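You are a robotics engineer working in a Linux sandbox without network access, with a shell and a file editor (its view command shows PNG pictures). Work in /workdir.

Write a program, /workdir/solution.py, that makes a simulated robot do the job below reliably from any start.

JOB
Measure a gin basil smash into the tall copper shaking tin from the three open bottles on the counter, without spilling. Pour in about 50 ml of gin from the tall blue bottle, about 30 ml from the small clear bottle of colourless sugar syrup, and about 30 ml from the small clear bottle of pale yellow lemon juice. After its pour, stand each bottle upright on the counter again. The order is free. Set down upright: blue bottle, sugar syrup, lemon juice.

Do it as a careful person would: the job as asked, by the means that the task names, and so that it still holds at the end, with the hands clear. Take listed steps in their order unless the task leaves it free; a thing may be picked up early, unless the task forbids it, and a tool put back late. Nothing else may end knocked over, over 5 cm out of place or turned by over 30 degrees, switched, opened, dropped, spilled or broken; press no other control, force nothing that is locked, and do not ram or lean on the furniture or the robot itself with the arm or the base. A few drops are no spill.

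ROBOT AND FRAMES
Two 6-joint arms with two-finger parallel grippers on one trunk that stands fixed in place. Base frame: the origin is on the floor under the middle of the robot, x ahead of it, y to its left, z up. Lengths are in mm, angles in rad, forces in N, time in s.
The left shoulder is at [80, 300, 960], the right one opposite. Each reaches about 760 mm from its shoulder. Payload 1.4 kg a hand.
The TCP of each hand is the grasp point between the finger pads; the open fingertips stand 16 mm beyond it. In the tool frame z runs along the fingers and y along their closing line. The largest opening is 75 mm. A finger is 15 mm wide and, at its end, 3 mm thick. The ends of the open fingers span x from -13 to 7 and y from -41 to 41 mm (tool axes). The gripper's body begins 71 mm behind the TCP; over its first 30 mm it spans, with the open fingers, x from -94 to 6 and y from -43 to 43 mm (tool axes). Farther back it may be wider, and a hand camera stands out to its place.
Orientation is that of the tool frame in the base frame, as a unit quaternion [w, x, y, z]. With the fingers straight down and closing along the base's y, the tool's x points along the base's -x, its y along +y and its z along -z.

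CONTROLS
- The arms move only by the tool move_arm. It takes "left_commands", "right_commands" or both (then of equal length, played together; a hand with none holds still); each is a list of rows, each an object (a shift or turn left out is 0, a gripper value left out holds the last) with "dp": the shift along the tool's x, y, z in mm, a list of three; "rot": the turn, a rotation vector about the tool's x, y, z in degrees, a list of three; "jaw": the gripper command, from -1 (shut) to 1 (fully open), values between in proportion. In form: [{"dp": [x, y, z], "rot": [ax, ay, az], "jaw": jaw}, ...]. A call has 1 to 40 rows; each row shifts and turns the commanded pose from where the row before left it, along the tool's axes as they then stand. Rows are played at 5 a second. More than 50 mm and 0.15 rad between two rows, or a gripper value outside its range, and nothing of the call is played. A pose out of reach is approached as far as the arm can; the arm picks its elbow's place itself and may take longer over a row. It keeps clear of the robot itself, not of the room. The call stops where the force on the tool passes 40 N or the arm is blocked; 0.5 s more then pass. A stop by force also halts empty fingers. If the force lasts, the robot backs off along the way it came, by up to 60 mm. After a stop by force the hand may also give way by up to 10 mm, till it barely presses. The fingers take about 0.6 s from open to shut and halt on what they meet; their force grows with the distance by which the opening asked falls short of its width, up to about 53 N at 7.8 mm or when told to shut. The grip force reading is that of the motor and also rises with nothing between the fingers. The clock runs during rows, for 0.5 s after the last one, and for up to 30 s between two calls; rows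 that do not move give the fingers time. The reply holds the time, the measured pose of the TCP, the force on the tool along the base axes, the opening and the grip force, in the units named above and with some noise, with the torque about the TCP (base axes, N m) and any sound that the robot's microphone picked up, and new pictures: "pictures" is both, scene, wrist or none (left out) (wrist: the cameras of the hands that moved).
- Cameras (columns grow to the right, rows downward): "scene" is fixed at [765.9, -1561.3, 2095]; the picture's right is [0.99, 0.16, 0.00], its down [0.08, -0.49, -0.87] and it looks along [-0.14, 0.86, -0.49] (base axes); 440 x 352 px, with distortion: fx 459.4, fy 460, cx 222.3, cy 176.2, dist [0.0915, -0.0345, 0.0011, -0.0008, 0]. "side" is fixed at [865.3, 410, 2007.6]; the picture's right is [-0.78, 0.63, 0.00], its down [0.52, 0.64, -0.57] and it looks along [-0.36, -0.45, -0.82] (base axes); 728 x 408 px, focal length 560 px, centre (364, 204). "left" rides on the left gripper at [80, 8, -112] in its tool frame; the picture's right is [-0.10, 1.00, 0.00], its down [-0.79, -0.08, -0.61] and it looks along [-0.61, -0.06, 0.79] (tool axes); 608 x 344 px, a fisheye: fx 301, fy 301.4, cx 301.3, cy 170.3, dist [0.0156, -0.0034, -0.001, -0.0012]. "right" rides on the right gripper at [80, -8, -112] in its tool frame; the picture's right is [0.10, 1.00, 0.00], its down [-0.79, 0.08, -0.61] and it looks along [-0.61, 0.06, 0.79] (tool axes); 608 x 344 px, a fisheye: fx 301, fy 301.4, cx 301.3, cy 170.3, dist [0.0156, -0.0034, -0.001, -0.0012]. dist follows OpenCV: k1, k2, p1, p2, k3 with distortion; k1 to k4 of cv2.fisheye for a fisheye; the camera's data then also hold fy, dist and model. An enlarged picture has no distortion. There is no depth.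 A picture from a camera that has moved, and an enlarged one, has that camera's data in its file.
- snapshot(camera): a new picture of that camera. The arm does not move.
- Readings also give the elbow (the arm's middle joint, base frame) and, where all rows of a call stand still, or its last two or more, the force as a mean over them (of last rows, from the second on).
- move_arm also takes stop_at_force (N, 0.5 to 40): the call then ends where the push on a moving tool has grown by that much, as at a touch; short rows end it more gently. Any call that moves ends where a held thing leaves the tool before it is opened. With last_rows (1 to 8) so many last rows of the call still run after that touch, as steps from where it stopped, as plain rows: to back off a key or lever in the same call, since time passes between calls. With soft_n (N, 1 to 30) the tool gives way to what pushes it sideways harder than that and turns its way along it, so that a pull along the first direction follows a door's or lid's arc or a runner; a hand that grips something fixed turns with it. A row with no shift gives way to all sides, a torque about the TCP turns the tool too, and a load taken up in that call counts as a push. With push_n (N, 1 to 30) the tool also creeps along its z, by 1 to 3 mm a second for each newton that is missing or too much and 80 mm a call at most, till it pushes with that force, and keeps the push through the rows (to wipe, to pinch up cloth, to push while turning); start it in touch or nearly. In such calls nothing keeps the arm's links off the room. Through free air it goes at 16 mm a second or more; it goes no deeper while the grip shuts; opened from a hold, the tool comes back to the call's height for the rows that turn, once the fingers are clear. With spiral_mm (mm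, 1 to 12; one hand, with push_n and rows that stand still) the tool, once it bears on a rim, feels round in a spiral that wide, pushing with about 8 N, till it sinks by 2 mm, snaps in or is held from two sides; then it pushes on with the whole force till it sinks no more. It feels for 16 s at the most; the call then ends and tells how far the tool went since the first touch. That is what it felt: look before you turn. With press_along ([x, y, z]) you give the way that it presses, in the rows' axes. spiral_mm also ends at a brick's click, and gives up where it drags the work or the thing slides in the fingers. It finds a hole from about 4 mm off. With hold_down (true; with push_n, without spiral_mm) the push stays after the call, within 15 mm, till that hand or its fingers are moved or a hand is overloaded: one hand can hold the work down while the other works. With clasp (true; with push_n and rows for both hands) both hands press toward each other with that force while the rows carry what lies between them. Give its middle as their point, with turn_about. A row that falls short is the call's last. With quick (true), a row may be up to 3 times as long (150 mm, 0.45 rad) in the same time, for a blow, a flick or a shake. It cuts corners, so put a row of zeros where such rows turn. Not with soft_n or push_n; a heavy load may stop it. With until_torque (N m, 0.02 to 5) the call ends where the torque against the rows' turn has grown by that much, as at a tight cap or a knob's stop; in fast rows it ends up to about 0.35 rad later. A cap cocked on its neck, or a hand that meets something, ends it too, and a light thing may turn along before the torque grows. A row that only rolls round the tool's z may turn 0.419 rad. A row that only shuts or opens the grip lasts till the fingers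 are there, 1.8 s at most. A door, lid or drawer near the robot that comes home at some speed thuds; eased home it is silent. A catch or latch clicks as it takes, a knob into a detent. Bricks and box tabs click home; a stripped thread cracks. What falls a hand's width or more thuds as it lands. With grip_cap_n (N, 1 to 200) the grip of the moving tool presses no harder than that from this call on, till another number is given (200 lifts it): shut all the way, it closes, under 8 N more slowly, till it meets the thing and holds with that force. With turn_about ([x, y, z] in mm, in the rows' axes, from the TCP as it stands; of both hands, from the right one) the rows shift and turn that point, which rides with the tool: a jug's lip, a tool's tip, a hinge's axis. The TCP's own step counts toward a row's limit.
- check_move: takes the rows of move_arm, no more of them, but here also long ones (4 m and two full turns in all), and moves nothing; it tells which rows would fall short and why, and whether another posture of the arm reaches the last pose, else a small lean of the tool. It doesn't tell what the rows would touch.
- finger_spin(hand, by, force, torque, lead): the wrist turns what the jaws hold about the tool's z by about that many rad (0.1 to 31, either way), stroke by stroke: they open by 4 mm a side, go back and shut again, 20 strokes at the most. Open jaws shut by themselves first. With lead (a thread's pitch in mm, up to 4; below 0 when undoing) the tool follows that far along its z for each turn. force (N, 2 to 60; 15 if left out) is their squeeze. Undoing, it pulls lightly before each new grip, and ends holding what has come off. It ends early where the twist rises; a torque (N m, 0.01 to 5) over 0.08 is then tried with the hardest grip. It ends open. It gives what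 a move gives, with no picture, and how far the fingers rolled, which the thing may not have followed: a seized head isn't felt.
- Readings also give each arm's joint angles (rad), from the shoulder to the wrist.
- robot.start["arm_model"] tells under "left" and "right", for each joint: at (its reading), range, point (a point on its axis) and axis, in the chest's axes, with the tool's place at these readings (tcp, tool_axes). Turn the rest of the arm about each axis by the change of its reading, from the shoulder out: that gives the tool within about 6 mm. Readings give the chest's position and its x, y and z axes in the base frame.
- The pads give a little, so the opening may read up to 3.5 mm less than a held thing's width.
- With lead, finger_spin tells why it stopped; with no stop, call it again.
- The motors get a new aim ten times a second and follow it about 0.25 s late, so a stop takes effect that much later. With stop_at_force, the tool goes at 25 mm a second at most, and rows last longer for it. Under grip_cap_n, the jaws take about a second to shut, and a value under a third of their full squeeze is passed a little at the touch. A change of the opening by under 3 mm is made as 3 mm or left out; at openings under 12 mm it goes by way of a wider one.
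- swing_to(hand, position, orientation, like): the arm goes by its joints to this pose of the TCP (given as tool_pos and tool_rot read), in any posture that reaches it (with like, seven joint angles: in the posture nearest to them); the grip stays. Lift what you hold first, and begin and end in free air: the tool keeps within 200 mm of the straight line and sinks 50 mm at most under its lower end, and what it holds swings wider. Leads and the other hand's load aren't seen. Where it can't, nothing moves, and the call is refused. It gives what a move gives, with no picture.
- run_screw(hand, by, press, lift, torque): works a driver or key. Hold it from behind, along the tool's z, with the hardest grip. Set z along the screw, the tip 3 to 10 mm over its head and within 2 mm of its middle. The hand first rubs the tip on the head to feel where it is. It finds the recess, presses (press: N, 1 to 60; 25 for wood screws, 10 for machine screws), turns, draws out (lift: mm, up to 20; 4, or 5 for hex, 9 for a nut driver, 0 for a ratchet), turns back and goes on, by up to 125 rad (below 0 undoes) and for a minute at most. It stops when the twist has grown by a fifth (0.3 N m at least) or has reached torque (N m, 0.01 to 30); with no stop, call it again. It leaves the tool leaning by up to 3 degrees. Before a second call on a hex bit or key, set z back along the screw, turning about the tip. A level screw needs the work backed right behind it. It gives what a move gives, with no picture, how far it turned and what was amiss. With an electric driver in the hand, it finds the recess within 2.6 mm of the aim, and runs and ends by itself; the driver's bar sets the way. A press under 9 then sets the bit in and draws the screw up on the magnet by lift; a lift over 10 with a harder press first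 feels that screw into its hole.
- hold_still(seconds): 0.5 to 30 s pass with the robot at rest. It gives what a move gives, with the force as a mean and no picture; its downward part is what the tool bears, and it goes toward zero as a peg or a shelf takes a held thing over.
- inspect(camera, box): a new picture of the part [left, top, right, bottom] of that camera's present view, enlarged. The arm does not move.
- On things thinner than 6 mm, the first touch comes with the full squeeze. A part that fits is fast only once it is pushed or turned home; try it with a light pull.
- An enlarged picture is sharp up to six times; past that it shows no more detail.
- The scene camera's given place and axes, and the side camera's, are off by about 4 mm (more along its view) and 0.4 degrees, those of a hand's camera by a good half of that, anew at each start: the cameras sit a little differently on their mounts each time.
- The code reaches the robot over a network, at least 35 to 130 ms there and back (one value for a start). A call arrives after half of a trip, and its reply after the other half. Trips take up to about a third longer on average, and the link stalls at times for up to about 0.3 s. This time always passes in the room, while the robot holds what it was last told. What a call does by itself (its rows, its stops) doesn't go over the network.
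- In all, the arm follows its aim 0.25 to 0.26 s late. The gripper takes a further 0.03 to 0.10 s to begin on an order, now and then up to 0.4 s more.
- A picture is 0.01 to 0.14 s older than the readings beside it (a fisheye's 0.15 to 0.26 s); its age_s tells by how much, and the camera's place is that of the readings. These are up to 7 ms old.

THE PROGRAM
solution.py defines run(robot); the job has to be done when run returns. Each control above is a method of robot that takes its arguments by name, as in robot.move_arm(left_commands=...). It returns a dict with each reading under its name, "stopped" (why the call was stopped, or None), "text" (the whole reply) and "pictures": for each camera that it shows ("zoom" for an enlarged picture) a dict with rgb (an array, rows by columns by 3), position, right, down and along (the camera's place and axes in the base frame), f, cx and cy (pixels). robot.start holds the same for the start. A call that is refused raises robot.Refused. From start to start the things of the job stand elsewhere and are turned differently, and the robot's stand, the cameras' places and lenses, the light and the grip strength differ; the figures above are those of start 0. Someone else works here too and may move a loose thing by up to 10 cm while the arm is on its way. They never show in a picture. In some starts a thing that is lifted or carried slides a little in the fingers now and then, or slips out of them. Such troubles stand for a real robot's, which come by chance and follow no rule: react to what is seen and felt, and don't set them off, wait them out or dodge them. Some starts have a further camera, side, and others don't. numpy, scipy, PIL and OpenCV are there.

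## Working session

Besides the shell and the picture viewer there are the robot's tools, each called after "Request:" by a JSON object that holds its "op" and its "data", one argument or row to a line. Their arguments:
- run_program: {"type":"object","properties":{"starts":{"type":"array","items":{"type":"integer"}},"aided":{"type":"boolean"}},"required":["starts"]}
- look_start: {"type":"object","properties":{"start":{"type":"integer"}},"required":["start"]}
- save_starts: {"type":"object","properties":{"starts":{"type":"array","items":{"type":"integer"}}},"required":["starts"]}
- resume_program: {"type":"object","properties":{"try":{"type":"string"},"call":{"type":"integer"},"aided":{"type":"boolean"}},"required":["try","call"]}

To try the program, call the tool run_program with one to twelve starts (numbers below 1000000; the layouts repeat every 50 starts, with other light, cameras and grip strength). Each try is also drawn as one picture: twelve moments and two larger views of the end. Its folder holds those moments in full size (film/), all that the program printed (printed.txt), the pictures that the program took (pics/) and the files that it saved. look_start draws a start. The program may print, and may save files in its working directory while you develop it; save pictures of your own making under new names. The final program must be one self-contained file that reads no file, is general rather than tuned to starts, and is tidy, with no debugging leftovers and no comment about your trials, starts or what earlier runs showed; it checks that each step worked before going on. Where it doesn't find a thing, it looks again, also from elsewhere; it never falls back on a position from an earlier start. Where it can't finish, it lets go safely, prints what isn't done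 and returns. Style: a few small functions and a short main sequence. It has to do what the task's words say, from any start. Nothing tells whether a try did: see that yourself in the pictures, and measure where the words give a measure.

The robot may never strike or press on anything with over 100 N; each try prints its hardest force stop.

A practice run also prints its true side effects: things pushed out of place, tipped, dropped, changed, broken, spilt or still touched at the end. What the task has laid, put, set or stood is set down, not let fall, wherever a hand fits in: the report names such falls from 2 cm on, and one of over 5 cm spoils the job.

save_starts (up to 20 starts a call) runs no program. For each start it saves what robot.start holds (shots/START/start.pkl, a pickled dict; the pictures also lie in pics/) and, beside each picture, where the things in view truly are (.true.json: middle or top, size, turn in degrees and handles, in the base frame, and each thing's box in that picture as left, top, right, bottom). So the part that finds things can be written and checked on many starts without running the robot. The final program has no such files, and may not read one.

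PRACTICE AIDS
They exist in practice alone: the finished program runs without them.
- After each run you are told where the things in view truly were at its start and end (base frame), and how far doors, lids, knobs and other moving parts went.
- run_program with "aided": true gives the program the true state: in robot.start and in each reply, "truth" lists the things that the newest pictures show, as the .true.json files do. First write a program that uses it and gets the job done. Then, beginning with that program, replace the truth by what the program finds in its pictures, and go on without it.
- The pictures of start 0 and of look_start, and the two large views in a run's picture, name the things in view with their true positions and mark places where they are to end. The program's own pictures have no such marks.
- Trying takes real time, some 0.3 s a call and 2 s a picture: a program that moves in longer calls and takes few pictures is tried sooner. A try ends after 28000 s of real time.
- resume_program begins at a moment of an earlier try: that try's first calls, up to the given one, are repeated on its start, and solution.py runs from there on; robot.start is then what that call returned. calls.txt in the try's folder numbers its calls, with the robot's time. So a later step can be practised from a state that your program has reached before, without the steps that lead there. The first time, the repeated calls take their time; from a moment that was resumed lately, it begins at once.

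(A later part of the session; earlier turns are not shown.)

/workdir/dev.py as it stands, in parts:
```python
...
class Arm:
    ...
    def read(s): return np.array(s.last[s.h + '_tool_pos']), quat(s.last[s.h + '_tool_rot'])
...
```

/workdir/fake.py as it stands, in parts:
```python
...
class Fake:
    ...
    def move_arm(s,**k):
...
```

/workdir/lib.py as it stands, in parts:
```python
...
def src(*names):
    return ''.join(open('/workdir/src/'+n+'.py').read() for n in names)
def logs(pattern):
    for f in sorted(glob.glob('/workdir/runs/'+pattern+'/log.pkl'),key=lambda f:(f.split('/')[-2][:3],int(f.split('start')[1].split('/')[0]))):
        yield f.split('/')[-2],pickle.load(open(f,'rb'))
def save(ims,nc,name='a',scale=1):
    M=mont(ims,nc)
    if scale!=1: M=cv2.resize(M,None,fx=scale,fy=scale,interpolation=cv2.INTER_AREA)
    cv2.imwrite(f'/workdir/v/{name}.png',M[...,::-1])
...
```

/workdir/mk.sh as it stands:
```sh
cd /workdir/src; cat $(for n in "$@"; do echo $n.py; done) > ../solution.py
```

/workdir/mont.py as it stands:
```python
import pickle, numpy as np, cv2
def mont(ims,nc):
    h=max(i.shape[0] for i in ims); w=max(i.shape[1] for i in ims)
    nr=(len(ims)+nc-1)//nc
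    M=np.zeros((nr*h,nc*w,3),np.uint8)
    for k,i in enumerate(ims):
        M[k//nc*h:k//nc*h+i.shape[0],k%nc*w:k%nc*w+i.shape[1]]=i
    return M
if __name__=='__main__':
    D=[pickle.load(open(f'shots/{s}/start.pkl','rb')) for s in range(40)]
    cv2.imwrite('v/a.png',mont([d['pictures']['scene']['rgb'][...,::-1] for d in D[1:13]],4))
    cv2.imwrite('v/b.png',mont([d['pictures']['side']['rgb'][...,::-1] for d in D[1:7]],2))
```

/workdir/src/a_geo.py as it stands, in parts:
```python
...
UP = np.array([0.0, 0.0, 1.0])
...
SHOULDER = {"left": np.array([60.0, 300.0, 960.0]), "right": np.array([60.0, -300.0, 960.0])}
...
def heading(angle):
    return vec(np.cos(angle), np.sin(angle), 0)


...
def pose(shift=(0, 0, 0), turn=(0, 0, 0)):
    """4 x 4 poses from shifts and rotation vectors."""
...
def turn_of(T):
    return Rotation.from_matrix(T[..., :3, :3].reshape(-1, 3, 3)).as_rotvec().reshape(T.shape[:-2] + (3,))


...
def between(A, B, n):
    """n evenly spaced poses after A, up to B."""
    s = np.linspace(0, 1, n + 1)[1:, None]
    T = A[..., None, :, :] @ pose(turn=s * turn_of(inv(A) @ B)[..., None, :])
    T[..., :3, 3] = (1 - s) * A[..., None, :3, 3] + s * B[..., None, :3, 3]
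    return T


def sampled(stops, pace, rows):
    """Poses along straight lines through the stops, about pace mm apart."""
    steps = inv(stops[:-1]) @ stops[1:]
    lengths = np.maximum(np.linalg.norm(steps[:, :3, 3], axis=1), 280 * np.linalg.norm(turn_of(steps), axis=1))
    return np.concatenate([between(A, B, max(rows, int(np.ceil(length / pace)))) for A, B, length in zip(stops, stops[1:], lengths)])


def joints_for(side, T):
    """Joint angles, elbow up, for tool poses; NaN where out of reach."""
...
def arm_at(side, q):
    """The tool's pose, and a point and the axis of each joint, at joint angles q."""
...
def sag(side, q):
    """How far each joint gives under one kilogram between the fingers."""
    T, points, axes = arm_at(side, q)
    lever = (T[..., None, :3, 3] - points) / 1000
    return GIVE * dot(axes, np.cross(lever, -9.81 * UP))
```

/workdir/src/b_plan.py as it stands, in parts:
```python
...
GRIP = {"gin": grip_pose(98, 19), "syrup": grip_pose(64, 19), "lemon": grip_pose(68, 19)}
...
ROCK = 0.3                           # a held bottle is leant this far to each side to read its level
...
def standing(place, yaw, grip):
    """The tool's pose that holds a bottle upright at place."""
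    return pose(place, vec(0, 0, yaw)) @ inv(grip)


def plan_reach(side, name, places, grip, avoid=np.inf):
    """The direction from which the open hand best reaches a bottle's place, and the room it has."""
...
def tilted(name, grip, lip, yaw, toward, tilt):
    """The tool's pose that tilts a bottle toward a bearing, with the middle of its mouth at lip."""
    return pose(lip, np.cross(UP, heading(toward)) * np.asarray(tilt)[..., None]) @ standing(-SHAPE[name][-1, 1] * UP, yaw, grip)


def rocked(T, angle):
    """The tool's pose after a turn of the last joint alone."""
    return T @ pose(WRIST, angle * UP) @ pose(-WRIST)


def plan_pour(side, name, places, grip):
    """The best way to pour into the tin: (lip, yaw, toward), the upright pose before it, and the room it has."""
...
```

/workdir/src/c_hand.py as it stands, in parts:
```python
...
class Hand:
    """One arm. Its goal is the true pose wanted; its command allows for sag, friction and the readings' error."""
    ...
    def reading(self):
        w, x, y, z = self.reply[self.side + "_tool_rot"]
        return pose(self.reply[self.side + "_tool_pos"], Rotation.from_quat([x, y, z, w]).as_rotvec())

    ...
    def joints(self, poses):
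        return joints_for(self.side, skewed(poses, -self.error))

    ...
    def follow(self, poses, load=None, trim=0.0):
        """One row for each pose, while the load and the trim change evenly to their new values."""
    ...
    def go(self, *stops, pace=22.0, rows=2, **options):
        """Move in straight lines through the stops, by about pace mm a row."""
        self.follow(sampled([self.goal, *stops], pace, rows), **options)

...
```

```bash
cd /workdir; ls runs | tail -20; ls runs/027_start1; cat runs/027_start1/printed.txt; cut -c1-260 runs/027_start1/calls.txt | head -30; for s in 3 4 8; do echo == $s; cat runs/027_start$s/printed.txt; done
```

```text
022_start7
023_start0
023_start1
023_start10
023_start11
023_start12
023_start13
023_start14
023_start15
023_start16
023_start6
023_start7
023_start9
024_start7
025_start7
026_start7
027_start1
027_start3
027_start4
027_start8
calls.txt
film
film.png
log.pkl
pics
printed.txt
solution.py
   note 5.5 ['right hand out of reach, approached as far as the arm can: row 1 (row 1: joint 4 at its end (1 is at the shoulder); short by 10.0 mm and 0.035 rad)']
moved {}
gin right {'left': np.float64(33.187621339207645), 'right': np.float64(33.44488228220111)}
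  look gin right 0.26 [11.8 20.2  0. ] [-0.9 -3.1] 21.1
   note 12.1 stopped in row 2 (right hand): the force on the tool passed its limit at 56 N (the readings are from after the stop); the commanded pose is now the measured one
TROUBLE stopped in row 2 (right hand): the force on the tool passed its limit at 56 N (the readings are from after the stop); the commanded pose is now the measured one
1 4.8 s move_arm
2 5.5 s move_arm
3 5.6 s snapshot
4 8.6 s move_arm
5 8.7 s inspect
6 12.1 s move_arm
7 13.6 s hold_still
8 14.4 s swing_to
== 3
   note 5.7 ['right hand out of reach, approached as far as the arm can: row 1 (row 1: joint 4 at its end (1 is at the shoulder); short by 10.0 mm and 0.035 rad)']
moved {}
gin left {'left': np.float64(33.44488228220133), 'right': np.float64(33.18762133920758)}
  look gin left 0.39 [-0.5 -6.8  0. ] [-1.8  4.5] -15.5
  near 0.28 [-4.4 -3.8 70.7]
  lip [ -7.9  -6.1 240. ] 59.99999999999999 33
  level 80.4 score 1.87/0.68 lean 1 fit 0.20 [ 0.7 -1.3  1.3] [-0.4 -1.6  0. ]
   note 57.8 stopped in row 6 (left hand): the arm was blocked; the commanded pose is now the measured one
TROUBLE stopped in row 6 (left hand): the arm was blocked; the commanded pose is now the measured one
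== 4
   note 5.6 ['right hand out of reach, approached as far as the arm can: row 1 (row 1: joint 4 at its end (1 is at the shoulder); short by 10.0 mm and 0.035 rad)']
moved {}
gin left {'left': np.float64(33.44488228220133), 'right': np.float64(33.187621339207624)}
  look gin left 0.43 [15.8  8.6  0. ] [ 1.8 -6.1] 11.0
  near 0.27 [ 0.9 -0.4 67.9]
  lip [ -1.5   9.9 240. ] -59.99999999999999 33
  level 64.2 score 1.30/0.78 lean 1 fit 0.15 [5.4 2.9 2.4] [-0.7 -4.  -0. ]
  level 60.8 score 1.51/0.74 lean 2 fit 0.14 [6.5 2.5 5.6] [ 0.7  1.4 -0. ]
  TIP gin vol 156.6 tilt 90.05 offset -1.50 want 25.0 got 9.4 [-1.4  2.2  4.1] -1.5
  level 64.4 score 1.31/0.77 lean 2 fit 0.15 [4.3 2.6 2.1] [-0.8 -3.6  0. ]
  TIP gin vol 147.1 tilt 91.15 offset -0.43 want 20.3 got -10.0 [-0.4  2.1  4.4] -1.1
  level 65.2 score 1.20/0.77 lean 2 fit 0.15 [4.4 2.6 1. ] [-0.7 -3.6 -0. ]
  TIP gin vol 157.1 tilt 93.03 offset 1.49 want 25.3 got -2.2 [-1.2  1.3  4.5] -1.3
  level 65.4 score 1.35/0.81 lean 2 fit 0.15 [4.6 2.4 1.6] [-0.8 -3.4 -0. ]
  TIP gin vol 159.3 tilt 95.21 offset 3.68 want 26.4 got -0.6 [-0.8  2.6  2.4] -1.4
  level 79.6 score 1.12/1.01 lean 3 fit 0.15 [  4.6   1.8 -13. ] [ 0.6 -2.2  0. ]
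  TIP gin vol 159.9 tilt 97.46 offset 5.92 want 26.7 got -39.4 [0.1 2.9 0.5] -1.1
  level 76.4 score 1.05/0.98 lean 2 fit 0.15 [ 6.3  1.8 -9.6] [-0.1 -3.4  0. ]
  TIP gin vol 199.2 tilt 98.15 offset 6.88 want 46.3 got 8.9 [-1.4  1.6  0.9] -1.6
  level 75.2 score 1.07/0.99 lean 3 fit 0.15 [ 4.7  2.2 -8.8] [ 0.3 -1.7 -0. ]
  TIP gin vol 190.4 tilt 98.22 offset 6.88 want 41.9 got 3.3 [-0.5  1.3 -0.2] -1.7
  level 75.2 score 1.13/1.00 lean 3 fit 0.14 [ 4.5  1.9 -8.9] [ 0.6 -1.9  0. ]
  TIP gin vol 187.1 tilt 98.25 offset 6.88 want 40.2 got 0.0 [-0.3  2.3  2. ] -1.8
  look gin left 0.43 [10.8  6.4  0. ] [ 1.8 -2.9] 17.8
moved {}
syrup right {'left': np.float64(-1000.0), 'right': np.float64(22.804344454362536)}
   note 278.0 stopped in row 10 (right hand): the force on the tool passed its limit at 40 N (the readings are from after the stop); the commanded pose is now the measured one
TROUBLE stopped in row 10 (right hand): the force on the tool passed its limit at 40 N (the readings are from after the stop); the commanded pose is now the measured one
== 8
   note 5.8 ['right hand out of reach, approached as far as the arm can: row 2 (row 2: joint 4 at its end (1 is at the shoulder); short by 22.0 mm and 0.07 rad)']
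moved {}
gin left {'left': np.float64(24.26516006517315), 'right': np.float64(5.661534534199028)}
  look gin left 0.44 [-1.5 -3.9  0. ] [0.6 3.3] -14.8
  near 0.27 [-3.3 -1.8 68.9]
   note 27.7 stopped in row 10 (left hand): the arm was blocked; the commanded pose is now the measured one
TROUBLE stopped in row 10 (left hand): the arm was blocked; the commanded pose is now the measured one
```

```bash
cd /workdir; grep -h -i "blocked" runs/*/printed.txt | grep -v TROUBLE | cut -c1-170 | head -60; for r in 024_start7 025_start7 026_start7; do echo == $r; cat runs/$r/printed.txt | cut -c1-200 | head -50; done; cat src/x_t.py
```

```text
   note 115.9 ['stops so far: 1', 'stopped in row 8 (left hand): the arm was blocked; the commanded pose is now the measured one']
<run_path>.Trouble: stopped in row 8 (left hand): the arm was blocked; the commanded pose is now the measured one
stopped in row 8 (left hand): the arm was blocked; the commanded pose is now the measured one
   note 122.5 ['stops so far: 1', 'stopped in row 7 (left hand): the arm was blocked; the commanded pose is now the measured one']
60 20 stopped in row 7 (left hand): the arm was blocked; the commanded pose is now the measured one [ 401.5  -61.1 1076.5] {'name': 'gin bottle', 'centre': [406.0, -58.0,
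   note 125.3 ['stops so far: 2', 'stopped in row 8 (left hand): the arm was blocked; the commanded pose is now the measured one']
<run_path>.Trouble: stopped in row 7 (left hand): the arm was blocked; the commanded pose is now the measured one
<run_path>.Trouble: stopped in row 8 (left hand): the arm was blocked; the commanded pose is now the measured one
   note 140.9 ['stops so far: 1', 'stopped in row 7 (left hand): the arm was blocked; the commanded pose is now the measured one']
   note 150.6 ['stops so far: 2', 'stopped in row 16 (left hand): the arm was blocked; the commanded pose is now the measured one']
stopped in row 16 (left hand): the arm was blocked; the commanded pose is now the measured one
<run_path>.Trouble: stopped in row 10 (left hand): the arm was blocked; the commanded pose is now the measured one
<run_path>.Trouble: stopped in row 4 (left hand): the arm was blocked; the commanded pose is now the measured one
early 1 1 25 stopped in row 7 (left hand): the arm was blocked; the commanded pose is now the measured one
early 39 1 25 stopped in row 7 (left hand): the arm was blocked; the commanded pose is now the measured one
early 44 1 25 stopped in row 7 (left hand): the arm was blocked; the commanded pose is now the measured one
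early 47 1 25 stopped in row 7 (left hand): the arm was blocked; the commanded pose is now the measured one
early 49 0 -25 stopped in row 12 (left hand): the arm was blocked; the commanded pose is now the measured one
early 50 1 25 stopped in row 7 (left hand): the arm was blocked; the commanded pose is now the measured one
early 64 1 25 stopped in row 7 (left hand): the arm was blocked; the commanded pose is now the measured one
   note 57.8 stopped in row 6 (left hand): the arm was blocked; the commanded pose is now the measured one
   note 27.7 stopped in row 10 (left hand): the arm was blocked; the commanded pose is now the measured one
== 024_start7
[-0.8  1.6  6.1]
== 025_start7
[-0.8  1.6  6.1]
early 4 1 25
early 5 1 25
early 28 1 25
== 026_start7
[-0.8  1.6  6.1]
early 1 1 25
def run(robot):
    robot.start = dict(robot.hold_still(seconds=0.5), pictures={})
    name = 'gin'; grip = GRIP[name]; side = 'right'
    P = {'gin': np.array([479, 122, 940.]), 'tin': np.array([608, 32, 940.]), 'syrup': np.array([514, -119, 940.]), 'lemon': np.array([657, 150, 940.])}
    yaw, _ = plan_reach(side, name, P, grip)
    way, ready, _ = plan_pour(side, name, P, grip)
    h = Hand(robot, side); h.error = np.r_[np.radians([.4, 3.2]), -4]; h.centre = carry(grip, vec(0, 0, [100]))[0]; h.load = .6
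    h.goal = ready; q = h.joints(ready); h.command = arm_at(side, q - .6 * sag(side, q, h.centre))[0]
    print((h.measured() - ready)[:3, 3])
    def at(lift, back=0, turn=0): return standing(P[name] + lift * UP - back * heading(yaw), yaw + turn, grip)
    def resync(T):
        q = h.joints(T); h.load = .6; h.goal = T
        h.command = arm_at(side, q - .6 * sag(side, q, h.centre))[0]
        h.reply = robot.swing_to(hand=side, position=h.command[:3, 3].tolist(), orientation=np.roll(Rotation.from_matrix(h.command[:3, :3]).as_quat(), 1).tolist())
    h.go(at(190, 30))
    rng = np.random.default_rng(1)
    for k in range(20):
        while True:
            T = at(rng.uniform(110, 150), rng.uniform(0, 80), rng.uniform(-.15, .15))
            if min(clearance(side, pose(z * UP) @ T, np.r_[hand_balls(60), bottle_balls(name, grip)], without(P, name)) for z in (-80, 20, 60)) > 10: break
        d = rng.choice([-25, 25]); stage = 0
        try:
            h.go(pose(d * UP) @ T); stage = 1; h.go(T, pace=8); h.reply = robot.hold_still(seconds=1); stage = 2
            rec = dict(cmd=h.command, read=h.reading(), F=h.reply[side + '_contact_force'], M=h.reply[side + '_moment'], d=d)
            h.go(T); LOG.append(dict(rec, ok=1))
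        except Trouble as e:
            if stage == 2: LOG.append(dict(rec, ok=0))
            else: print('early', k, stage, d)
            resync(pose(20 * UP) @ T)
        dump()
```

```bash
cd /workdir; cat runs/027_start3/calls.txt; cat runs/027_start8/calls.txt; python3 -c "
from lib import *
for n,L in logs('027_start3'):
    for e in L:
        print(e['tag'], {k:v['centre'] for k,v in e.get('true',{}).items()}, e.get('tool'))
"
```

```text
1 4.8 s move_arm
2 5.7 s move_arm
3 5.7 s snapshot
4 9.8 s move_arm
5 9.9 s inspect
6 14.2 s move_arm
7 15.2 s move_arm
8 16.2 s move_arm
9 16.2 s inspect
10 20.1 s move_arm
11 21.2 s move_arm
12 22.2 s move_arm
13 23.2 s move_arm
14 24.7 s move_arm
15 27.3 s move_arm
16 29.5 s move_arm
17 31.3 s move_arm
18 33.9 s hold_still
19 33.9 s inspect
20 36.9 s move_arm
21 39.5 s hold_still
22 39.6 s inspect
23 48.0 s move_arm
24 55.5 s move_arm
25 57.8 s move_arm
26 59.4 s hold_still
27 60.2 s swing_to
1 4.8 s move_arm
2 5.8 s move_arm
3 5.9 s snapshot
4 10.5 s move_arm
5 10.6 s inspect
6 14.8 s move_arm
7 15.8 s move_arm
8 16.8 s move_arm
9 17.8 s move_arm
10 17.9 s inspect
11 22.0 s move_arm
12 23.0 s move_arm
13 24.6 s move_arm
14 27.7 s move_arm
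15 29.3 s hold_still
16 30.1 s swing_to
stand {'gin': [416.0, -59.0, 1080.0], 'tin': [579.0, 87.0, 1028.0], 'syrup': [590.0, -219.0, 1038.0], 'lemon': [526.0, 282.0, 1038.0]} [[  -0.3    0.7    0.6  328.9]
 [   0.3    0.7   -0.7   30.4]
 [  -0.9    0.    -0.4 1017.2]
 [   0.     0.     0.     1. ]]
near {'gin': [416.0, -59.0, 1080.0], 'tin': [579.0, 87.0, 1028.0], 'syrup': [590.0, -219.0, 1038.0], 'lemon': [526.0, 282.0, 1038.0]} [[  -0.2    0.7    0.7  385.7]
 [   0.2    0.7   -0.7  -36.4]
 [  -0.9    0.    -0.3 1038.6]
 [   0.     0.     0.     1. ]]
level {} [[  -0.2    0.4    0.9  436.3]
 [   0.4    0.9   -0.4  -21.4]
 [  -0.9    0.3   -0.3 1220. ]
 [   0.     0.     0.     1. ]]
```

```bash
cd /workdir; cat > src/x_t.py <<'E'
def run(robot):
    robot.start = dict(robot.hold_still(seconds=0.5), pictures={'left': dict(position=UP, right=UP, down=UP, along=UP)})
    name = 'gin'; grip = GRIP[name]; side = 'left'
    h = Hand(robot, side); h.load = .6; h.grip = grip
    def resync(T):
        q = h.joints(T); h.load = .6; h.goal = T; h.trim = np.zeros(6)
        h.command = arm_at(side, q - .6 * sag(side, q))[0]
        h.reply = robot.swing_to(hand=side, position=h.command[:3, 3].tolist(), orientation=np.roll(Rotation.from_matrix(h.command[:3, :3]).as_quat(), 1).tolist())
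    def state():
        d = inv(h.reading()) @ h.command
        return 'lag %.0f mm %.1f deg' % (np.linalg.norm(d[:3, 3]), np.degrees(np.linalg.norm(turn_of(d)))), np.array(h.reply[side + '_contact_force'])
    for radius in (420, 500, 580):
        T = standing(SHOULDER[side] * [1, 1, 0] + radius * heading(-0.7) + 1160 * UP, -0.7, grip)
        for d in (-60, 60):
            resync(pose(d * UP) @ T); h.go(T)
            for n in (2, 4, 5, 6, 8, 14):
                s = state()
                try:
                    h.follow([T] * n)
                    print(radius, d, n, 'ok', *s)
                except Trouble as e:
                    print(radius, d, n, 'BLOCK', *s, str(e)[:20])
                    break
E
sh mk.sh a_geo b_plan c_hand d_cam x_dev x_t
```

```text
(no output)
```

Request:
{"op": "resume_program", "data": {
  "try": "027_start3",
  "call": 22
}}

```text
start 3: the program crashed; ended at 81 s after 25 calls; force stops 0; side effects: gin f8 is still touched; picture: runs/028_start3/film.png
truly, at the start (base frame, mm): gin bottle middle [416.0, -59.0, 1080.0], turned 152.0 degrees; copper tin middle [579.0, 87.0, 1028.0], turned 3.0 degrees; sugar syrup bottle middle [590.0, -219.0, 1038.0], turned -103.0 degrees; lemon juice bottle middle [526.0, 282.0, 1038.0], turned -22.0 degrees; lemon juicer middle [690.0, 380.0, 973.0], turned -90.0 degrees; double rocks glass middle [650.0, -410.0, 1014.0], turned -90.0 degrees; spring strainer middle [450.0, -852.0, 950.0], turned -90.0 degrees
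truly, at the end (base frame, mm): gin bottle middle [448.0, -18.0, 1293.0], turned 161.0 degrees; copper tin middle [579.0, 87.0, 1028.0], turned 3.0 degrees; sugar syrup bottle middle [590.0, -219.0, 1038.0], turned -103.0 degrees; lemon juice bottle middle [526.0, 282.0, 1038.0], turned -22.0 degrees; double rocks glass middle [650.0, -410.0, 1014.0], turned -90.0 degrees; sugar syrup bottle cap middle [730.0, -170.0, 958.0], turned -90.0 degrees; mixing glass middle [790.0, 25.0, 1014.0], turned -90.0 degrees; spring strainer middle [450.0, -852.0, 950.0], turned -90.0 degrees
420 -60 2 ok lag 48 mm 9.2 deg [ -3.4   2.3 -11.4]
420 -60 4 ok lag 48 mm 9.2 deg [-4.1  2.  -9.9]
420 -60 5 ok lag 48 mm 9.2 deg [ -1.9   1.1 -10.8]
420 -60 6 ok lag 48 mm 9.2 deg [-3.4  3.3 -9.1]
420 -60 8 ok lag 48 mm 9.2 deg [-2.9  1.2 -9.9]
420 -60 14 ok lag 48 mm 9.2 deg [ -2.3   1.3 -10.5]
420 60 2 ok lag 54 mm 11.2 deg [ 3.9 -3.   2.8]
420 60 4 ok lag 54 mm 11.2 deg [ 3.2 -2.2  0.1]
420 60 5 ok lag 54 mm 11.2 deg [ 2.8 -2.4  0.2]
420 60 6 ok lag 54 mm 11.2 deg [ 2.4 -2.4 -1.3]
420 60 8 ok lag 54 mm 11.2 deg [ 2.6 -1.7 -0.4]
420 60 14 ok lag 54 mm 11.2 deg [ 2.5 -2.6 -1. ]
500 -60 2 ok lag 49 mm 9.4 deg [ -3.8   3.8 -12.4]
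500 -60 4 ok lag 49 mm 9.2 deg [-3.6  3.  -9.9]
500 -60 5 ok lag 49 mm 9.2 deg [-3.1  2.6 -9.6]
500 -60 6 ok lag 49 mm 9.2 deg [-3.2  2.4 -9.6]
500 -60 8 ok lag 49 mm 9.2 deg [-2.8  2.5 -9.6]
500 -60 14 ok lag 49 mm 9.2 deg [-1.7  2.3 -9.7]
  r = _umath_linalg.det(a, signature=signature)
Traceback (most recent call last):
  File "solution.py", line 421, in run
    resync(pose(d * UP) @ T); h.go(T)
    ~~~~~~^^^^^^^^^^^^^^^^^^
  File "solution.py", line 414, in resync
    h.reply = robot.swing_to(hand=side, position=h.command[:3, 3].tolist(), orientation=np.roll(Rotation.from_matrix(h.command[:3, :3]).as_quat(), 1).tolist())
                                                                                                ~~~~~~~~~~~~~~~~~~~~^^^^^^^^^^^^^^^^^^^
  File "scipy/spatial/transform/_rotation.pyx", line 1159, in scipy.spatial.transform._rotation.Rotation.from_matrix
numpy.linalg.LinAlgError: SVD did not converge
```

```bash
cd /workdir; cat > /tmp/t.py <<'E'
from lib import *
exec(src('a_geo'))
for n,L in logs('02[456]_start7'):
    R=[]
    for e in L:
        if 'cmd' in e:
            d=inv(e['read'])@e['cmd']; R.append((np.degrees(np.linalg.norm(turn_of(d))),np.linalg.norm(d[:3,3]),e['ok'],e['d'],e['F'][2]))
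    print(n,len(R)); 
    for r in sorted(R)[-14:]: print('   ',np.array(r))
E
cp /tmp/t.py tt.py; python3 tt.py
```

```text
024_start7 20
    [11.2 70.4  1.  25.  -7. ]
    [11.2 68.5  0.  25.  -3.7]
    [11.2 66.3  1.  25.  -4.4]
    [11.2 67.4  1.  25.  -7.9]
    [11.2 69.7  1.  25.  -4.9]
    [11.2 70.6  1.  25.  -2. ]
    [11.3 67.8  1.  25.  -7.1]
    [11.3 69.4  1.  25.  -5. ]
    [11.4 67.1  1.  25.  -4.3]
    [11.4 71.9  1.  25.  -3. ]
    [11.4 71.   1.  25.  -7. ]
    [11.5 70.5  0.  25.  -2.6]
    [11.6 68.6  1.  25.  -7.9]
    [11.6 72.2  1.  25.  -5.4]
025_start7 33
    [11.8 65.5  1.  25.  -1.5]
    [11.9 66.3  1.  25.  -2.7]
    [11.9 67.8  1.  25.  -2.4]
    [12.  68.2  1.  25.  -2.4]
    [12.  65.7  1.  25.  -3. ]
    [12.1 66.9  1.  25.  -1.8]
    [12.2 70.6  0.  25.  -3. ]
    [12.4 68.9  1.  25.  -2.8]
    [12.5 71.7  1.  25.  -2.2]
    [12.5 73.2  1.  25.  -1.9]
    [12.6 72.8  1.  25.  -2.6]
    [12.7 75.2  1.  25.  -2.1]
    [12.8 73.5  0.  25.  -2.5]
    [13.  78.7  0.  25.  -2.3]
026_start7 19
    [ 9.5 54.5  1.  25.  -3.3]
    [  9.5  51.1   1.  -25.   -4.9]
    [ 9.6 51.1  1.  25.  -5.8]
    [  9.6  52.6   1.  -25.   -4.6]
    [  9.7  52.4   1.  -25.   -4.2]
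    [ 9.7 53.1  1.  25.  -3.6]
    [ 9.8 51.8  1.  25.  -5.2]
    [  9.8  55.    1.  -25.   -4.4]
    [ 9.9 54.2  1.  25.  -3.4]
    [10.  53.3  1.  25.  -4.2]
    [10.  58.9  1.  25.  -3.6]
    [10.2 55.2  1.  25.  -5. ]
    [10.3 57.3  1.  25.  -7.4]
    [10.5 58.8  1.  25.  -7.2]
```

```bash
cd /workdir; cat > tt.py <<'E'
from lib import *
exec(src('a_geo'))
for n,L in logs('02[45]_start7'):
    R=[]
    for e in L:
        if 'cmd' in e:
            d=inv(e['read'])@e['cmd']; dq=joints_for('right',e['cmd'])-joints_for('right',e['read'])
            R.append((np.linalg.norm(d[:3,3]),np.degrees(np.linalg.norm(turn_of(d))),e['ok'],e['d'],*e['F'],np.linalg.norm(e['F']),*np.degrees(dq),*(10*np.array(e['M']))))
    print(n,len(R)); 
    for r in sorted(R): print('   ',' '.join('%6.1f'%x for x in r))
E
python3 tt.py
```

```text
024_start7 20
      61.5   10.5    1.0   25.0    2.1    3.3   -2.9    4.9   -0.2   -2.5   -1.5   -6.5   -0.2   -0.1    1.0   -0.8   -0.5
      63.1   10.6    1.0   25.0    3.8    4.1   -1.8    5.9   -0.1   -2.1   -2.3   -6.2   -0.1    0.1    1.4   -0.9    0.0
      65.1   10.8    1.0   25.0    2.2    2.2   -4.6    5.6   -0.0   -2.6   -2.1   -6.0   -0.1    0.1    1.2   -0.9   -0.1
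      66.3   11.2    1.0   25.0    3.5    2.8   -4.4    6.3   -0.1   -2.7   -1.9   -6.6   -0.0   -0.0    0.7   -1.1    0.1
      67.0   11.1    1.0   25.0    5.3    4.5   -0.9    7.0    0.2   -2.8   -1.9   -6.3    0.3    0.0    0.4   -0.7    0.1
      67.1   11.4    1.0   25.0    3.3    2.2   -4.3    5.8    0.0   -2.7   -2.1   -6.6    0.3    0.1    1.1   -1.4    0.2
      67.4   11.2    1.0   25.0   -0.8   -0.5   -7.9    8.0    0.3   -2.5   -2.5   -6.3    0.3    0.0    1.9   -1.5    0.2
      67.8   11.0    1.0   25.0    5.4    5.8   -3.3    8.6   -0.3   -2.7   -2.3   -6.0   -0.5    0.0    2.0   -1.1    0.1
      67.8   11.3    1.0   25.0   -0.2    1.3   -7.1    7.2    0.0   -2.1   -3.0   -6.2   -0.2    0.0    1.8   -1.6    0.2
      67.9   10.8    1.0   25.0   -2.4   -1.3   -9.0    9.4    0.1   -2.9   -2.2   -5.7    0.2    0.0    1.8   -1.8   -0.4
      68.5   11.2    0.0   25.0    3.4    4.0   -3.7    6.4    0.2   -2.0   -3.2   -6.0    0.3    0.0    1.0   -1.1   -0.3
      68.6   11.6    1.0   25.0    0.8    0.1   -7.9    7.9    0.1   -2.4   -2.4   -6.8   -0.0    0.0    1.5   -1.6    0.4
      69.4   11.3    1.0   25.0    4.2    4.7   -5.0    8.0   -0.1   -2.6   -2.4   -6.2   -0.3   -0.1    0.8   -0.7   -0.3
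      69.7   11.2    1.0   25.0    3.2    3.3   -4.9    6.7   -0.2   -2.9   -2.1   -6.2   -0.5   -0.0    1.6   -1.1    0.2
      70.4   11.2    1.0   25.0    0.5    2.2   -7.0    7.4   -0.1   -2.5   -3.0   -5.7   -0.4    0.0    1.4   -1.5    0.0
      70.5   11.5    0.0   25.0    5.1    4.6   -2.6    7.3   -0.3   -3.2   -1.4   -6.9   -0.4   -0.0    1.0   -0.6    0.0
      70.6   11.2    1.0   25.0    5.3    5.9   -2.0    8.2   -0.0   -2.7   -2.6   -6.0    0.1    0.0    0.7   -1.5    0.2
      71.0   11.4    1.0   25.0    3.1    2.3   -7.0    8.0    0.1   -2.6   -2.7   -6.0   -0.1   -0.0    1.8   -1.5    0.5
      71.9   11.4    1.0   25.0    3.2    4.8   -3.0    6.5   -0.3   -3.2   -1.8   -6.3   -0.5    0.1    1.3   -1.1   -0.3
      72.2   11.6    1.0   25.0    2.4    2.6   -5.4    6.5   -0.2   -3.0   -2.0   -6.5   -0.0    0.0    1.4   -1.6   -0.3
025_start7 33
      54.4   10.0    1.0  -25.0   -1.9   -4.3   -8.1    9.4    0.0   -1.2   -2.8   -5.9    0.8    0.2    1.1   -1.2    0.3
      54.6   10.0    1.0  -25.0   -4.3   -3.4  -10.2   11.6   -0.1   -1.4   -2.3   -6.2   -0.3   -0.1    1.4   -0.8    0.2
      55.0    9.9    1.0  -25.0   -3.8   -2.3   -9.7   10.7   -0.1   -1.6   -2.6   -5.4   -1.2   -0.4    1.4   -0.6   -0.7
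      56.1   10.2    1.0  -25.0   -3.7   -5.1   -9.8   11.7    0.1   -1.5   -2.2   -6.4    0.8    0.0    1.0   -1.0    0.3
      56.9   10.2    1.0  -25.0   -2.6   -4.0   -8.5    9.7    0.1   -1.5   -2.3   -6.3    0.9    0.2    0.9   -1.3    0.6
      58.4   11.1    1.0   25.0    4.1    2.4   -3.8    6.1   -0.2   -3.1   -0.8   -7.1   -1.3   -0.1    0.2    0.2   -0.1
      59.1   10.2    1.0  -25.0   -3.2   -4.8   -9.3   10.9    0.3   -1.0   -3.3   -5.8    1.0    0.3    1.2   -1.6    0.0
      59.4   10.2    1.0  -25.0   -2.9   -4.2   -9.0   10.3    0.1   -1.6   -2.9   -5.6    0.8    0.2    1.2   -0.9    0.1
      59.9   10.6    1.0  -25.0   -3.1   -2.0   -9.3   10.0   -0.1   -1.7   -2.6   -6.2   -0.9   -0.1    1.6   -1.1    0.0
      60.8   10.4    1.0  -25.0   -3.2   -4.9   -9.5   11.2    0.0   -1.7   -2.5   -6.1    0.4    0.2    1.2   -1.5    0.1
      61.7   10.5    1.0  -25.0   -1.1   -2.1   -7.9    8.2    0.1   -2.2   -2.5   -5.9   -0.4    0.3    1.3   -1.3    0.3
      61.8   10.5    1.0  -25.0   -2.2   -1.6   -8.5    8.9   -0.0   -1.8   -2.7   -5.8   -0.6   -0.3    1.6   -1.1   -0.8
      62.3   11.4    1.0   25.0    4.4    3.8   -2.3    6.3   -0.0   -3.0   -1.6   -6.7    1.1    0.2   -0.4   -0.2    0.7
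      62.5   11.5    1.0   25.0    2.9    4.5   -2.7    6.0    0.2   -2.9   -1.5   -7.0    1.1    0.2   -0.3   -0.3    0.3
      65.2   11.6    1.0   25.0    2.4    5.2   -3.2    6.6   -0.3   -3.1   -0.9   -7.5    0.5   -0.1   -0.3   -0.3   -0.4
      65.3   11.3    1.0   25.0    3.4    5.1   -2.1    6.5   -0.1   -3.1   -1.7   -6.6    0.5   -0.2   -0.2   -0.2   -0.4
      65.5   11.8    1.0   25.0    4.5    5.6   -1.5    7.3    0.1   -2.8   -2.1   -6.5    1.2    0.4   -0.8    0.2    0.5
      65.7   12.0    1.0   25.0    4.5    3.8   -3.0    6.6    0.1   -3.2   -1.2   -7.4    0.9    0.3   -0.6   -0.2    0.2
      66.2   11.0    1.0  -25.0    0.1   -2.7   -9.2    9.6    0.3   -2.4   -2.4   -6.2    0.7    0.1    1.5   -1.7    0.4
      66.3   11.9    1.0   25.0    4.5    3.5   -2.7    6.3   -0.2   -3.0   -1.5   -7.2   -0.9   -0.2    0.3    0.6   -0.1
      66.4   11.1    1.0  -25.0   -1.3   -1.5   -9.7    9.9   -0.2   -2.4   -2.7   -6.0    0.3   -0.2    1.5   -1.1   -0.2
      66.6   10.9    1.0  -25.0    0.1   -0.7   -7.9    7.9   -0.2   -2.6   -2.6   -5.7    0.6   -0.1    1.1   -1.0   -0.2
      66.9   12.1    1.0   25.0    6.0    5.2   -1.8    8.1   -0.0   -3.6   -1.1   -7.3   -1.1   -0.4    0.4    0.3   -0.3
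      67.8   11.9    1.0   25.0    4.6    4.0   -2.4    6.6   -0.1   -2.6   -2.0   -7.3   -0.4   -0.3    0.0    0.0   -0.3
      68.2   12.0    1.0   25.0    4.0    3.9   -2.4    6.1   -0.1   -3.0   -1.6   -7.3   -0.7   -0.1    0.3    0.2   -0.8
      68.9   12.4    1.0   25.0    3.7    4.3   -2.8    6.3   -0.1   -3.2   -1.0   -8.3    0.1   -0.2    0.3   -0.3    0.0
      70.6   12.2    0.0   25.0    4.0    4.2   -3.0    6.5   -0.1   -3.5   -0.8   -7.8   -0.6   -0.2    0.2    0.0   -0.4
      71.7   12.5    1.0   25.0    3.7    4.2   -2.2    6.0    0.1   -2.9   -1.8   -7.7    0.2    0.2   -0.4    0.3    0.2
      72.8   12.6    1.0   25.0    3.2    4.6   -2.6    6.2   -0.1   -3.5   -1.1   -8.1   -0.3   -0.3    0.0    0.1   -0.5
      73.2   12.5    1.0   25.0    4.9    4.8   -1.9    7.1    0.2   -3.1   -1.8   -7.6    0.2    0.2   -0.2    0.0   -0.2
      73.5   12.8    0.0   25.0    4.7    4.2   -2.5    6.8    0.0   -3.6   -0.8   -8.4    0.3   -0.2   -0.1    0.1   -0.2
      75.2   12.7    1.0   25.0    4.2    5.4   -2.1    7.2    0.0   -3.3   -1.4   -8.0   -0.2   -0.3    0.0    0.0   -0.6
      78.7   13.0    0.0   25.0    5.4    5.1   -2.3    7.8    0.2   -3.4   -1.9   -7.7    0.4    0.1   -0.4    0.1    0.4
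```

```bash
cd /workdir; head -40 runs/025_start7/calls.txt | tr '\n' ';'; ls runs | grep start7; grep -n "def run" -A14 runs/025_start7/solution.py | cut -c1-200
```

```text
1 3.6 s move_arm;2 7.4 s move_arm;3 11.7 s move_arm;4 11.8 s inspect;5 15.4 s move_arm;6 16.5 s move_arm;7 16.6 s inspect;8 20.7 s move_arm;9 21.8 s move_arm;10 22.8 s move_arm;11 24.4 s move_arm;12 24.6 s snapshot;13 26.9 s move_arm;14 27.0 s snapshot;15 31.2 s move_arm;16 31.3 s snapshot;17 31.5 s inspect;18 32.6 s hold_still;19 34.0 s move_arm;20 35.7 s move_arm;21 37.1 s move_arm;22 41.7 s hold_still;23 42.9 s move_arm;24 44.0 s move_arm;25 45.4 s move_arm;26 50.0 s hold_still;27 51.1 s move_arm;28 52.1 s move_arm;29 53.6 s move_arm;30 58.2 s hold_still;31 59.4 s move_arm;32 61.4 s move_arm;33 62.9 s move_arm;34 67.5 s hold_still;35 68.6 s move_arm;36 69.7 s move_arm;37 71.7 s move_arm;38 72.7 s swing_to;39 73.9 s move_arm;40 75.8 s move_arm;014_start7
015_start7
022_start7
023_start7
024_start7
025_start7
026_start7
464:def run(robot):
465-    robot.start = dict(robot.hold_still(seconds=0.5), pictures={})
466-    name = 'gin'; grip = GRIP[name]; side = 'right'
467-    P = {'gin': np.array([479, 122, 940.]), 'tin': np.array([608, 32, 940.]), 'syrup': np.array([514, -119, 940.]), 'lemon': np.array([657, 150, 940.])}
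468-    yaw, _ = plan_reach(side, name, P, grip)
469-    way, ready, _ = plan_pour(side, name, P, grip)
470-    h = Hand(robot, side); h.error = np.r_[np.radians([.4, 3.2]), -4]; h.centre = carry(grip, vec(0, 0, [100]))[0]; h.load = .6
471-    h.goal = ready; q = h.joints(ready); h.command = arm_at(side, q - .6 * sag(side, q, h.centre))[0]
472-    print((h.measured() - ready)[:3, 3])
473-    def at(lift, back=0, turn=0): return standing(P[name] + lift * UP - back * heading(yaw), yaw + turn, grip)
474-    def resync(T):
475-        q = h.joints(T); h.load = .6; h.goal = T
476-        h.command = arm_at(side, q - .6 * sag(side, q, h.centre))[0]
477-        h.reply = robot.swing_to(hand=side, position=h.command[:3, 3].tolist(), orientation=np.roll(Rotation.from_matrix(h.command[:3, :3]).as_quat(), 1).tolist())
478-    h.go(at(190, 30))
```

```bash
cd /workdir; cat > src/x_t.py <<'E'
def run(robot):
    robot.start = dict(robot.hold_still(seconds=0.5), pictures={'right': dict(position=UP, right=UP, down=UP, along=UP)})
    name = 'gin'; grip = GRIP[name]; side = 'right'
    P = {'gin': np.array([479, 122, 940.]), 'tin': np.array([608, 32, 940.]), 'syrup': np.array([514, -119, 940.]), 'lemon': np.array([657, 150, 940.])}
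    yaw, _ = plan_reach(side, name, P, grip)
    h = Hand(robot, side); h.load = .6; h.grip = grip
    def at(lift, back=0, turn=0): return standing(P[name] + lift * UP - back * heading(yaw), yaw + turn, grip)
    def resync(T):
        q = h.joints(T); h.load = .6; h.goal = T; h.trim = np.zeros(6)
        h.command = arm_at(side, q - .6 * sag(side, q))[0]
        h.reply = robot.swing_to(hand=side, position=h.command[:3, 3].tolist(), orientation=np.roll(Rotation.from_matrix(h.command[:3, :3]).as_quat(), 1).tolist())
    def state():
        d = inv(h.reading()) @ h.command
        return 'lag %.0f mm %.1f deg' % (np.linalg.norm(d[:3, 3]), np.degrees(np.linalg.norm(turn_of(d)))), np.array(h.reply[side + '_contact_force'])
    T = at(115, 0)
    still = [dict(dp=[0, 0, 0])] * 10
    for rep in range(3):
        for opt in ({}, dict(soft_n=30), dict(quick=True), dict(until_torque=5), dict(stop_at_force=40)):
            resync(at(160, 20)); resync(T)
            s = state(); t = h.reply['t']
            try:
                h.reply = robot.move_arm(right_commands=still, **opt)
                print(opt, *s, (h.reply['stopped'] or 'ok')[:50], round(h.reply['t'] - t, 1), state()[0])
            except robot.Refused as e:
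                print(opt, e)
E
sh mk.sh a_geo b_plan c_hand d_cam x_dev x_t
```

```text
(no output)
```

Request:
{"op": "resume_program", "data": {
  "try": "025_start7",
  "call": 17
}}

```text
start 7: the program ran to its end; ended at 107 s after 46 calls; force stops 0; side effects: gin f8 is still touched; picture: runs/029_start7/film.png
truly, at the start (base frame, mm): gin bottle middle [479.0, 122.0, 1080.0], turned -92.0 degrees; copper tin middle [608.0, 32.0, 1028.0], turned 84.0 degrees; mixing counter top [740.0, -450.0, 940.0], turned -90.0 degrees; sugar syrup bottle middle [514.0, -119.0, 1038.0], turned 84.0 degrees; lemon juice bottle middle [657.0, 150.0, 1038.0], turned -2.0 degrees; spring strainer middle [500.0, -802.0, 950.0], turned -90.0 degrees
truly, at the end (base frame, mm): gin bottle middle [478.0, 118.0, 1190.0], turned -92.0 degrees; copper tin middle [608.0, 32.0, 1028.0], turned 84.0 degrees; mixing counter top [740.0, -450.0, 940.0], turned -90.0 degrees; sugar syrup bottle middle [514.0, -119.0, 1038.0], turned 84.0 degrees; lemon juice bottle middle [657.0, 150.0, 1038.0], turned -2.0 degrees; lemon juice bottle cap middle [800.0, 250.0, 955.0], turned -90.0 degrees; mixing glass middle [840.0, 75.0, 1014.0], turned -90.0 degrees; sugar syrup bottle cap middle [780.0, -120.0, 958.0], turned -90.0 degrees; gin bottle cap middle [840.0, -50.0, 958.0], turned -90.0 degrees; lemon juicer middle [740.0, 430.0, 973.0], turned -90.0 degrees
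{} lag 65 mm 11.6 deg [6.2 5.5 0.4] stopped in row 10 (right hand): the arm was blocke 3.2 lag 116 mm 21.1 deg
{'soft_n': 30} lag 70 mm 12.1 deg [9.7 8.1 2. ] ok 2.6 lag 70 mm 12.1 deg
{'quick': True} lag 73 mm 12.6 deg [ 5.   5.5 -0.3] stopped in row 10 (right hand): the arm was blocke 3.1 lag 122 mm 21.8 deg
{'until_torque': 5} lag 72 mm 12.1 deg [ 5.   6.  -1.3] stopped in row 10 (right hand): the arm was blocke 3.2 lag 123 mm 21.6 deg
{'stop_at_force': 40} lag 68 mm 11.8 deg [ 3.4  4.  -0.7] stopped in row 10 (right hand): the arm was blocke 3.2 lag 120 mm 21.2 deg
{} lag 71 mm 12.3 deg [ 4.3  4.7 -1.2] stopped in row 10 (right hand): the arm was blocke 3.2 lag 120 mm 21.4 deg
{'soft_n': 30} lag 71 mm 12.0 deg [10.3  8.9  2. ] ok 2.6 lag 72 mm 12.1 deg
{'quick': True} lag 70 mm 12.0 deg [ 4.8  4.9 -1.8] stopped in row 10 (right hand): the arm was blocke 3.2 lag 120 mm 21.2 deg
{'until_torque': 5} lag 73 mm 12.3 deg [ 3.5  2.3 -1. ] stopped in row 10 (right hand): the arm was blocke 3.2 lag 122 mm 21.4 deg
{'stop_at_force': 40} lag 68 mm 12.0 deg [-0.5 -0.9 -5.5] stopped in row 10 (right hand): the arm was blocke 3.1 lag 117 mm 21.2 deg
{} lag 71 mm 12.2 deg [8.  8.1 0.9] stopped in row 10 (right hand): the arm was blocke 3.2 lag 121 mm 21.6 deg
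{'soft_n': 30} lag 77 mm 12.7 deg [ 5.3  4.9 -0.8] stopped in row 10 (right hand): the arm was blocke 3.1 lag 125 mm 21.9 deg
{'quick': True} lag 73 mm 12.4 deg [ 6.1  5.7 -0.4] ok 2.7 lag 73 mm 12.5 deg
{'until_torque': 5} lag 68 mm 12.0 deg [7.3 7.6 1.3] ok 2.6 lag 68 mm 11.8 deg
{'stop_at_force': 40} lag 67 mm 11.8 deg [ 4.7  3.8 -0.7] ok 2.7 lag 68 mm 11.8 deg
```

```bash
cd /workdir; sed -n 14,44p runs/027_start4/calls.txt | tr '\n' ';'; echo; cat > tt.py <<'E'
from lib import *
exec(src('a_geo','b_plan'))
P={'gin':np.array([416,-59,940.]),'tin':np.array([579,87,940.]),'syrup':np.array([590,-219,940.]),'lemon':np.array([526,282,940.])}
way,ready,room=plan_pour('left','gin',P,GRIP['gin'])
arc=lambda a: tilted('gin',GRIP['gin'],*way,a)
tilt=np.radians(88);low=tilt-.35
print(len(sampled([rocked(ready,ROCK),ready,arc(low-.15),arc(low)],22,2)),16+len(sampled([arc(tilt - 0.35 * 0.7), arc(low), ready], 22, 1)))
E
python3 tt.py
```

```text
14 25.9 s move_arm;15 30.5 s move_arm;16 32.3 s move_arm;17 34.9 s hold_still;18 35.0 s inspect;19 38.0 s move_arm;20 40.6 s hold_still;21 40.7 s inspect;22 48.8 s move_arm;23 56.2 s move_arm;24 58.0 s move_arm;25 60.6 s hold_still;26 60.7 s inspect;27 63.7 s move_arm;28 66.3 s hold_still;29 66.4 s inspect;30 75.3 s move_arm;31 82.7 s move_arm;32 84.5 s move_arm;33 87.0 s hold_still;34 87.1 s inspect;35 90.2 s move_arm;36 92.8 s hold_still;37 92.9 s inspect;38 101.7 s move_arm;39 109.3 s move_arm;40 111.1 s move_arm;41 113.7 s hold_still;42 113.7 s inspect;43 116.8 s move_arm;44 119.3 s hold_still;
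20 34
```

```bash
cd /workdir; python3 - <<'E'
s=open('src/x_t.py').read()
i=s.index("    still = ")
s=s[:i]+'''    import collections
    res = collections.defaultdict(list)
    side_ = heading(yaw + np.pi / 2)
    tests = {'down22x2': (pose(44 * UP) @ T, 2), 'down10x4': (pose(40 * UP) @ T, 4), 'side22x2': (pose(44 * side_) @ T, 2), 'rock.15x2': (rocked(T, .3), 2),
             'rock.05x6': (rocked(T, .3), 6), 'up10x3': (pose(-30 * UP) @ T, 3), 'down35x1': (pose(35 * UP) @ T, 1)}
    for rep in range(6):
        for k, (A, n) in tests.items():
            resync(at(160, 20)); resync(A)
            try:
                h.follow(between(A, T, n) if not k.startswith('rock') else [rocked(T, a) for a in np.linspace(.3, 0, n + 1)[1:]])
                res[k].append(state()[0][4:7])
            except Trouble as e:
                res[k].append('BLOCK' if 'blocked' in str(e) else str(e))
    for k in res: print(k, res[k])
'''
open('src/x_t.py','w').write(s)
E
sh mk.sh a_geo b_plan c_hand d_cam x_dev x_t
```

```text
(no output)
```

Request:
{"op": "resume_program", "data": {
  "try": "025_start7",
  "call": 17
}}

```text
start 7: the program crashed; ended at 44 s after 13 calls; force stops 0; side effects: gin f8 is still touched; picture: runs/030_start7/film.png
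truly, at the start (base frame, mm): gin bottle middle [479.0, 122.0, 1080.0], turned -92.0 degrees; copper tin middle [608.0, 32.0, 1028.0], turned 84.0 degrees; mixing counter top [740.0, -450.0, 940.0], turned -90.0 degrees; sugar syrup bottle middle [514.0, -119.0, 1038.0], turned 84.0 degrees; lemon juice bottle middle [657.0, 150.0, 1038.0], turned -2.0 degrees; spring strainer middle [500.0, -802.0, 950.0], turned -90.0 degrees
truly, at the end (base frame, mm): gin bottle middle [479.0, 116.0, 1191.0], turned -99.0 degrees; copper tin middle [608.0, 32.0, 1028.0], turned 84.0 degrees; mixing counter top [740.0, -450.0, 940.0], turned -90.0 degrees; sugar syrup bottle middle [514.0, -119.0, 1038.0], turned 84.0 degrees; lemon juice bottle middle [657.0, 150.0, 1038.0], turned -2.0 degrees; lemon juice bottle cap middle [800.0, 250.0, 955.0], turned -90.0 degrees; mixing glass middle [840.0, 75.0, 1014.0], turned -90.0 degrees; sugar syrup bottle cap middle [780.0, -120.0, 958.0], turned -90.0 degrees; lemon juicer middle [740.0, 430.0, 973.0], turned -90.0 degrees; gin bottle cap middle [840.0, -50.0, 958.0], turned -90.0 degrees
Traceback (most recent call last):
  File "solution.py", line 431, in run
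    h.follow(between(A, T, n) if not k.startswith('rock') else [rocked(T, a) for a in np.linspace(.3, 0, n + 1)[1:]])
    ~~~~~~~~^^^^^^^^^^^^^^^^^^^^^^^^^^^^^^^^^^^^^^^^^^^^^^^^^^^^^^^^^^^^^^^^^^^^^^^^^^^^^^^^^^^^^^^^^^^^^^^^^^^^^^^^^
  File "solution.py", line 314, in follow
    self.play(arm_at(self.side, q)[0])
    ~~~~~~~~~^^^^^^^^^^^^^^^^^^^^^^^^^
  File "solution.py", line 287, in play
    self.reply = self.robot.move_arm(**{self.side + "_commands": rows[first:first + 40]})
                 ~~~~~~~~~~~~~~~~~~~^^^^^^^^^^^^^^^^^^^^^^^^^^^^^^^^^^^^^^^^^^^^^^^^^^^^^
Refused: row 1 steps farther than a row can; nothing moved
```

```bash
cd /workdir; sed -i "s/'rock.15x2': (rocked(T, .3), 2)/'rock.1x3': (rocked(T, .3), 3)/" src/x_t.py; sh mk.sh a_geo b_plan c_hand d_cam x_dev x_t
```

```text
(no output)
```

Request:
{"op": "resume_program", "data": {
  "try": "025_start7",
  "call": 17
}}

```text
start 7: the program ran to its end; ended at 185 s after 137 calls; force stops 0; side effects: gin f8 is still touched; picture: runs/031_start7/film.png
truly, at the start (base frame, mm): gin bottle middle [479.0, 122.0, 1080.0], turned -92.0 degrees; copper tin middle [608.0, 32.0, 1028.0], turned 84.0 degrees; mixing counter top [740.0, -450.0, 940.0], turned -90.0 degrees; sugar syrup bottle middle [514.0, -119.0, 1038.0], turned 84.0 degrees; lemon juice bottle middle [657.0, 150.0, 1038.0], turned -2.0 degrees; spring strainer middle [500.0, -802.0, 950.0], turned -90.0 degrees
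truly, at the end (base frame, mm): gin bottle middle [478.0, 116.0, 1175.0], turned -109.0 degrees; copper tin middle [608.0, 32.0, 1028.0], turned 84.0 degrees; mixing counter top [740.0, -450.0, 940.0], turned -90.0 degrees; sugar syrup bottle middle [514.0, -119.0, 1038.0], turned 84.0 degrees; lemon juice bottle middle [657.0, 150.0, 1038.0], turned -2.0 degrees; lemon juice bottle cap middle [800.0, 250.0, 955.0], turned -90.0 degrees; mixing glass middle [840.0, 75.0, 1014.0], turned -90.0 degrees; sugar syrup bottle cap middle [780.0, -120.0, 958.0], turned -90.0 degrees; gin bottle cap middle [840.0, -50.0, 958.0], turned -90.0 degrees; lemon juicer middle [740.0, 430.0, 973.0], turned -90.0 degrees
   note 65.5 stopped in row 2 (right hand): the arm was blocked; the commanded pose is now the measured one
   note 91.7 stopped in row 2 (right hand): the arm was blocked; the commanded pose is now the measured one
   note 98.0 stopped in row 3 (right hand): the arm was blocked; the commanded pose is now the measured one
   note 111.1 stopped in row 1 (right hand): the arm was blocked; the commanded pose is now the measured one
   note 146.7 stopped in row 2 (right hand): the arm was blocked; the commanded pose is now the measured one
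down22x2 ['83 ', '85 ', '85 ', '84 ', '82 ', '82 ']
down10x4 ['72 ', '73 ', '73 ', '72 ', '73 ', '72 ']
side22x2 ['68 ', 'BLOCK', 'BLOCK', '76 ', 'BLOCK', '71 ']
rock.1x3 ['70 ', '71 ', 'BLOCK', '71 ', '73 ', '71 ']
rock.05x6 ['65 ', '67 ', '68 ', '67 ', '71 ', '69 ']
up10x3 ['62 ', '63 ', '64 ', '58 ', '58 ', '62 ']
down35x1 ['78 ', '82 ', 'BLOCK', '80 ', '77 ', '79 ']
```

```bash
cd /workdir; cat > tt.py <<'E'
from lib import *
exec(src('a_geo','b_plan','c_hand','d_cam','e_fit','f_find','g_level'))
for n,L in logs('027_start4'):
    E=[e for e in L if e['tag']=='level']
    ims=[]
    for i in (0,3,4,5,8):
        e=E[i]
        for k in (0,1):
            im=(255*(e['pictures'][k]['rgb']/255.)**.6).astype(np.uint8)[::-1,::-1].copy()
            cv2.putText(im,'%d: %.1f'%(i,e['level']),(10,30),0,1,(255,255,0),2); ims.append(im)
    print(im.shape,e['pictures'][0]['f'])
    save(ims[0::2]+ims[1::2],5,scale=.62)
E
python3 tt.py
```

```text
(608, 608, 3) 446.2
```

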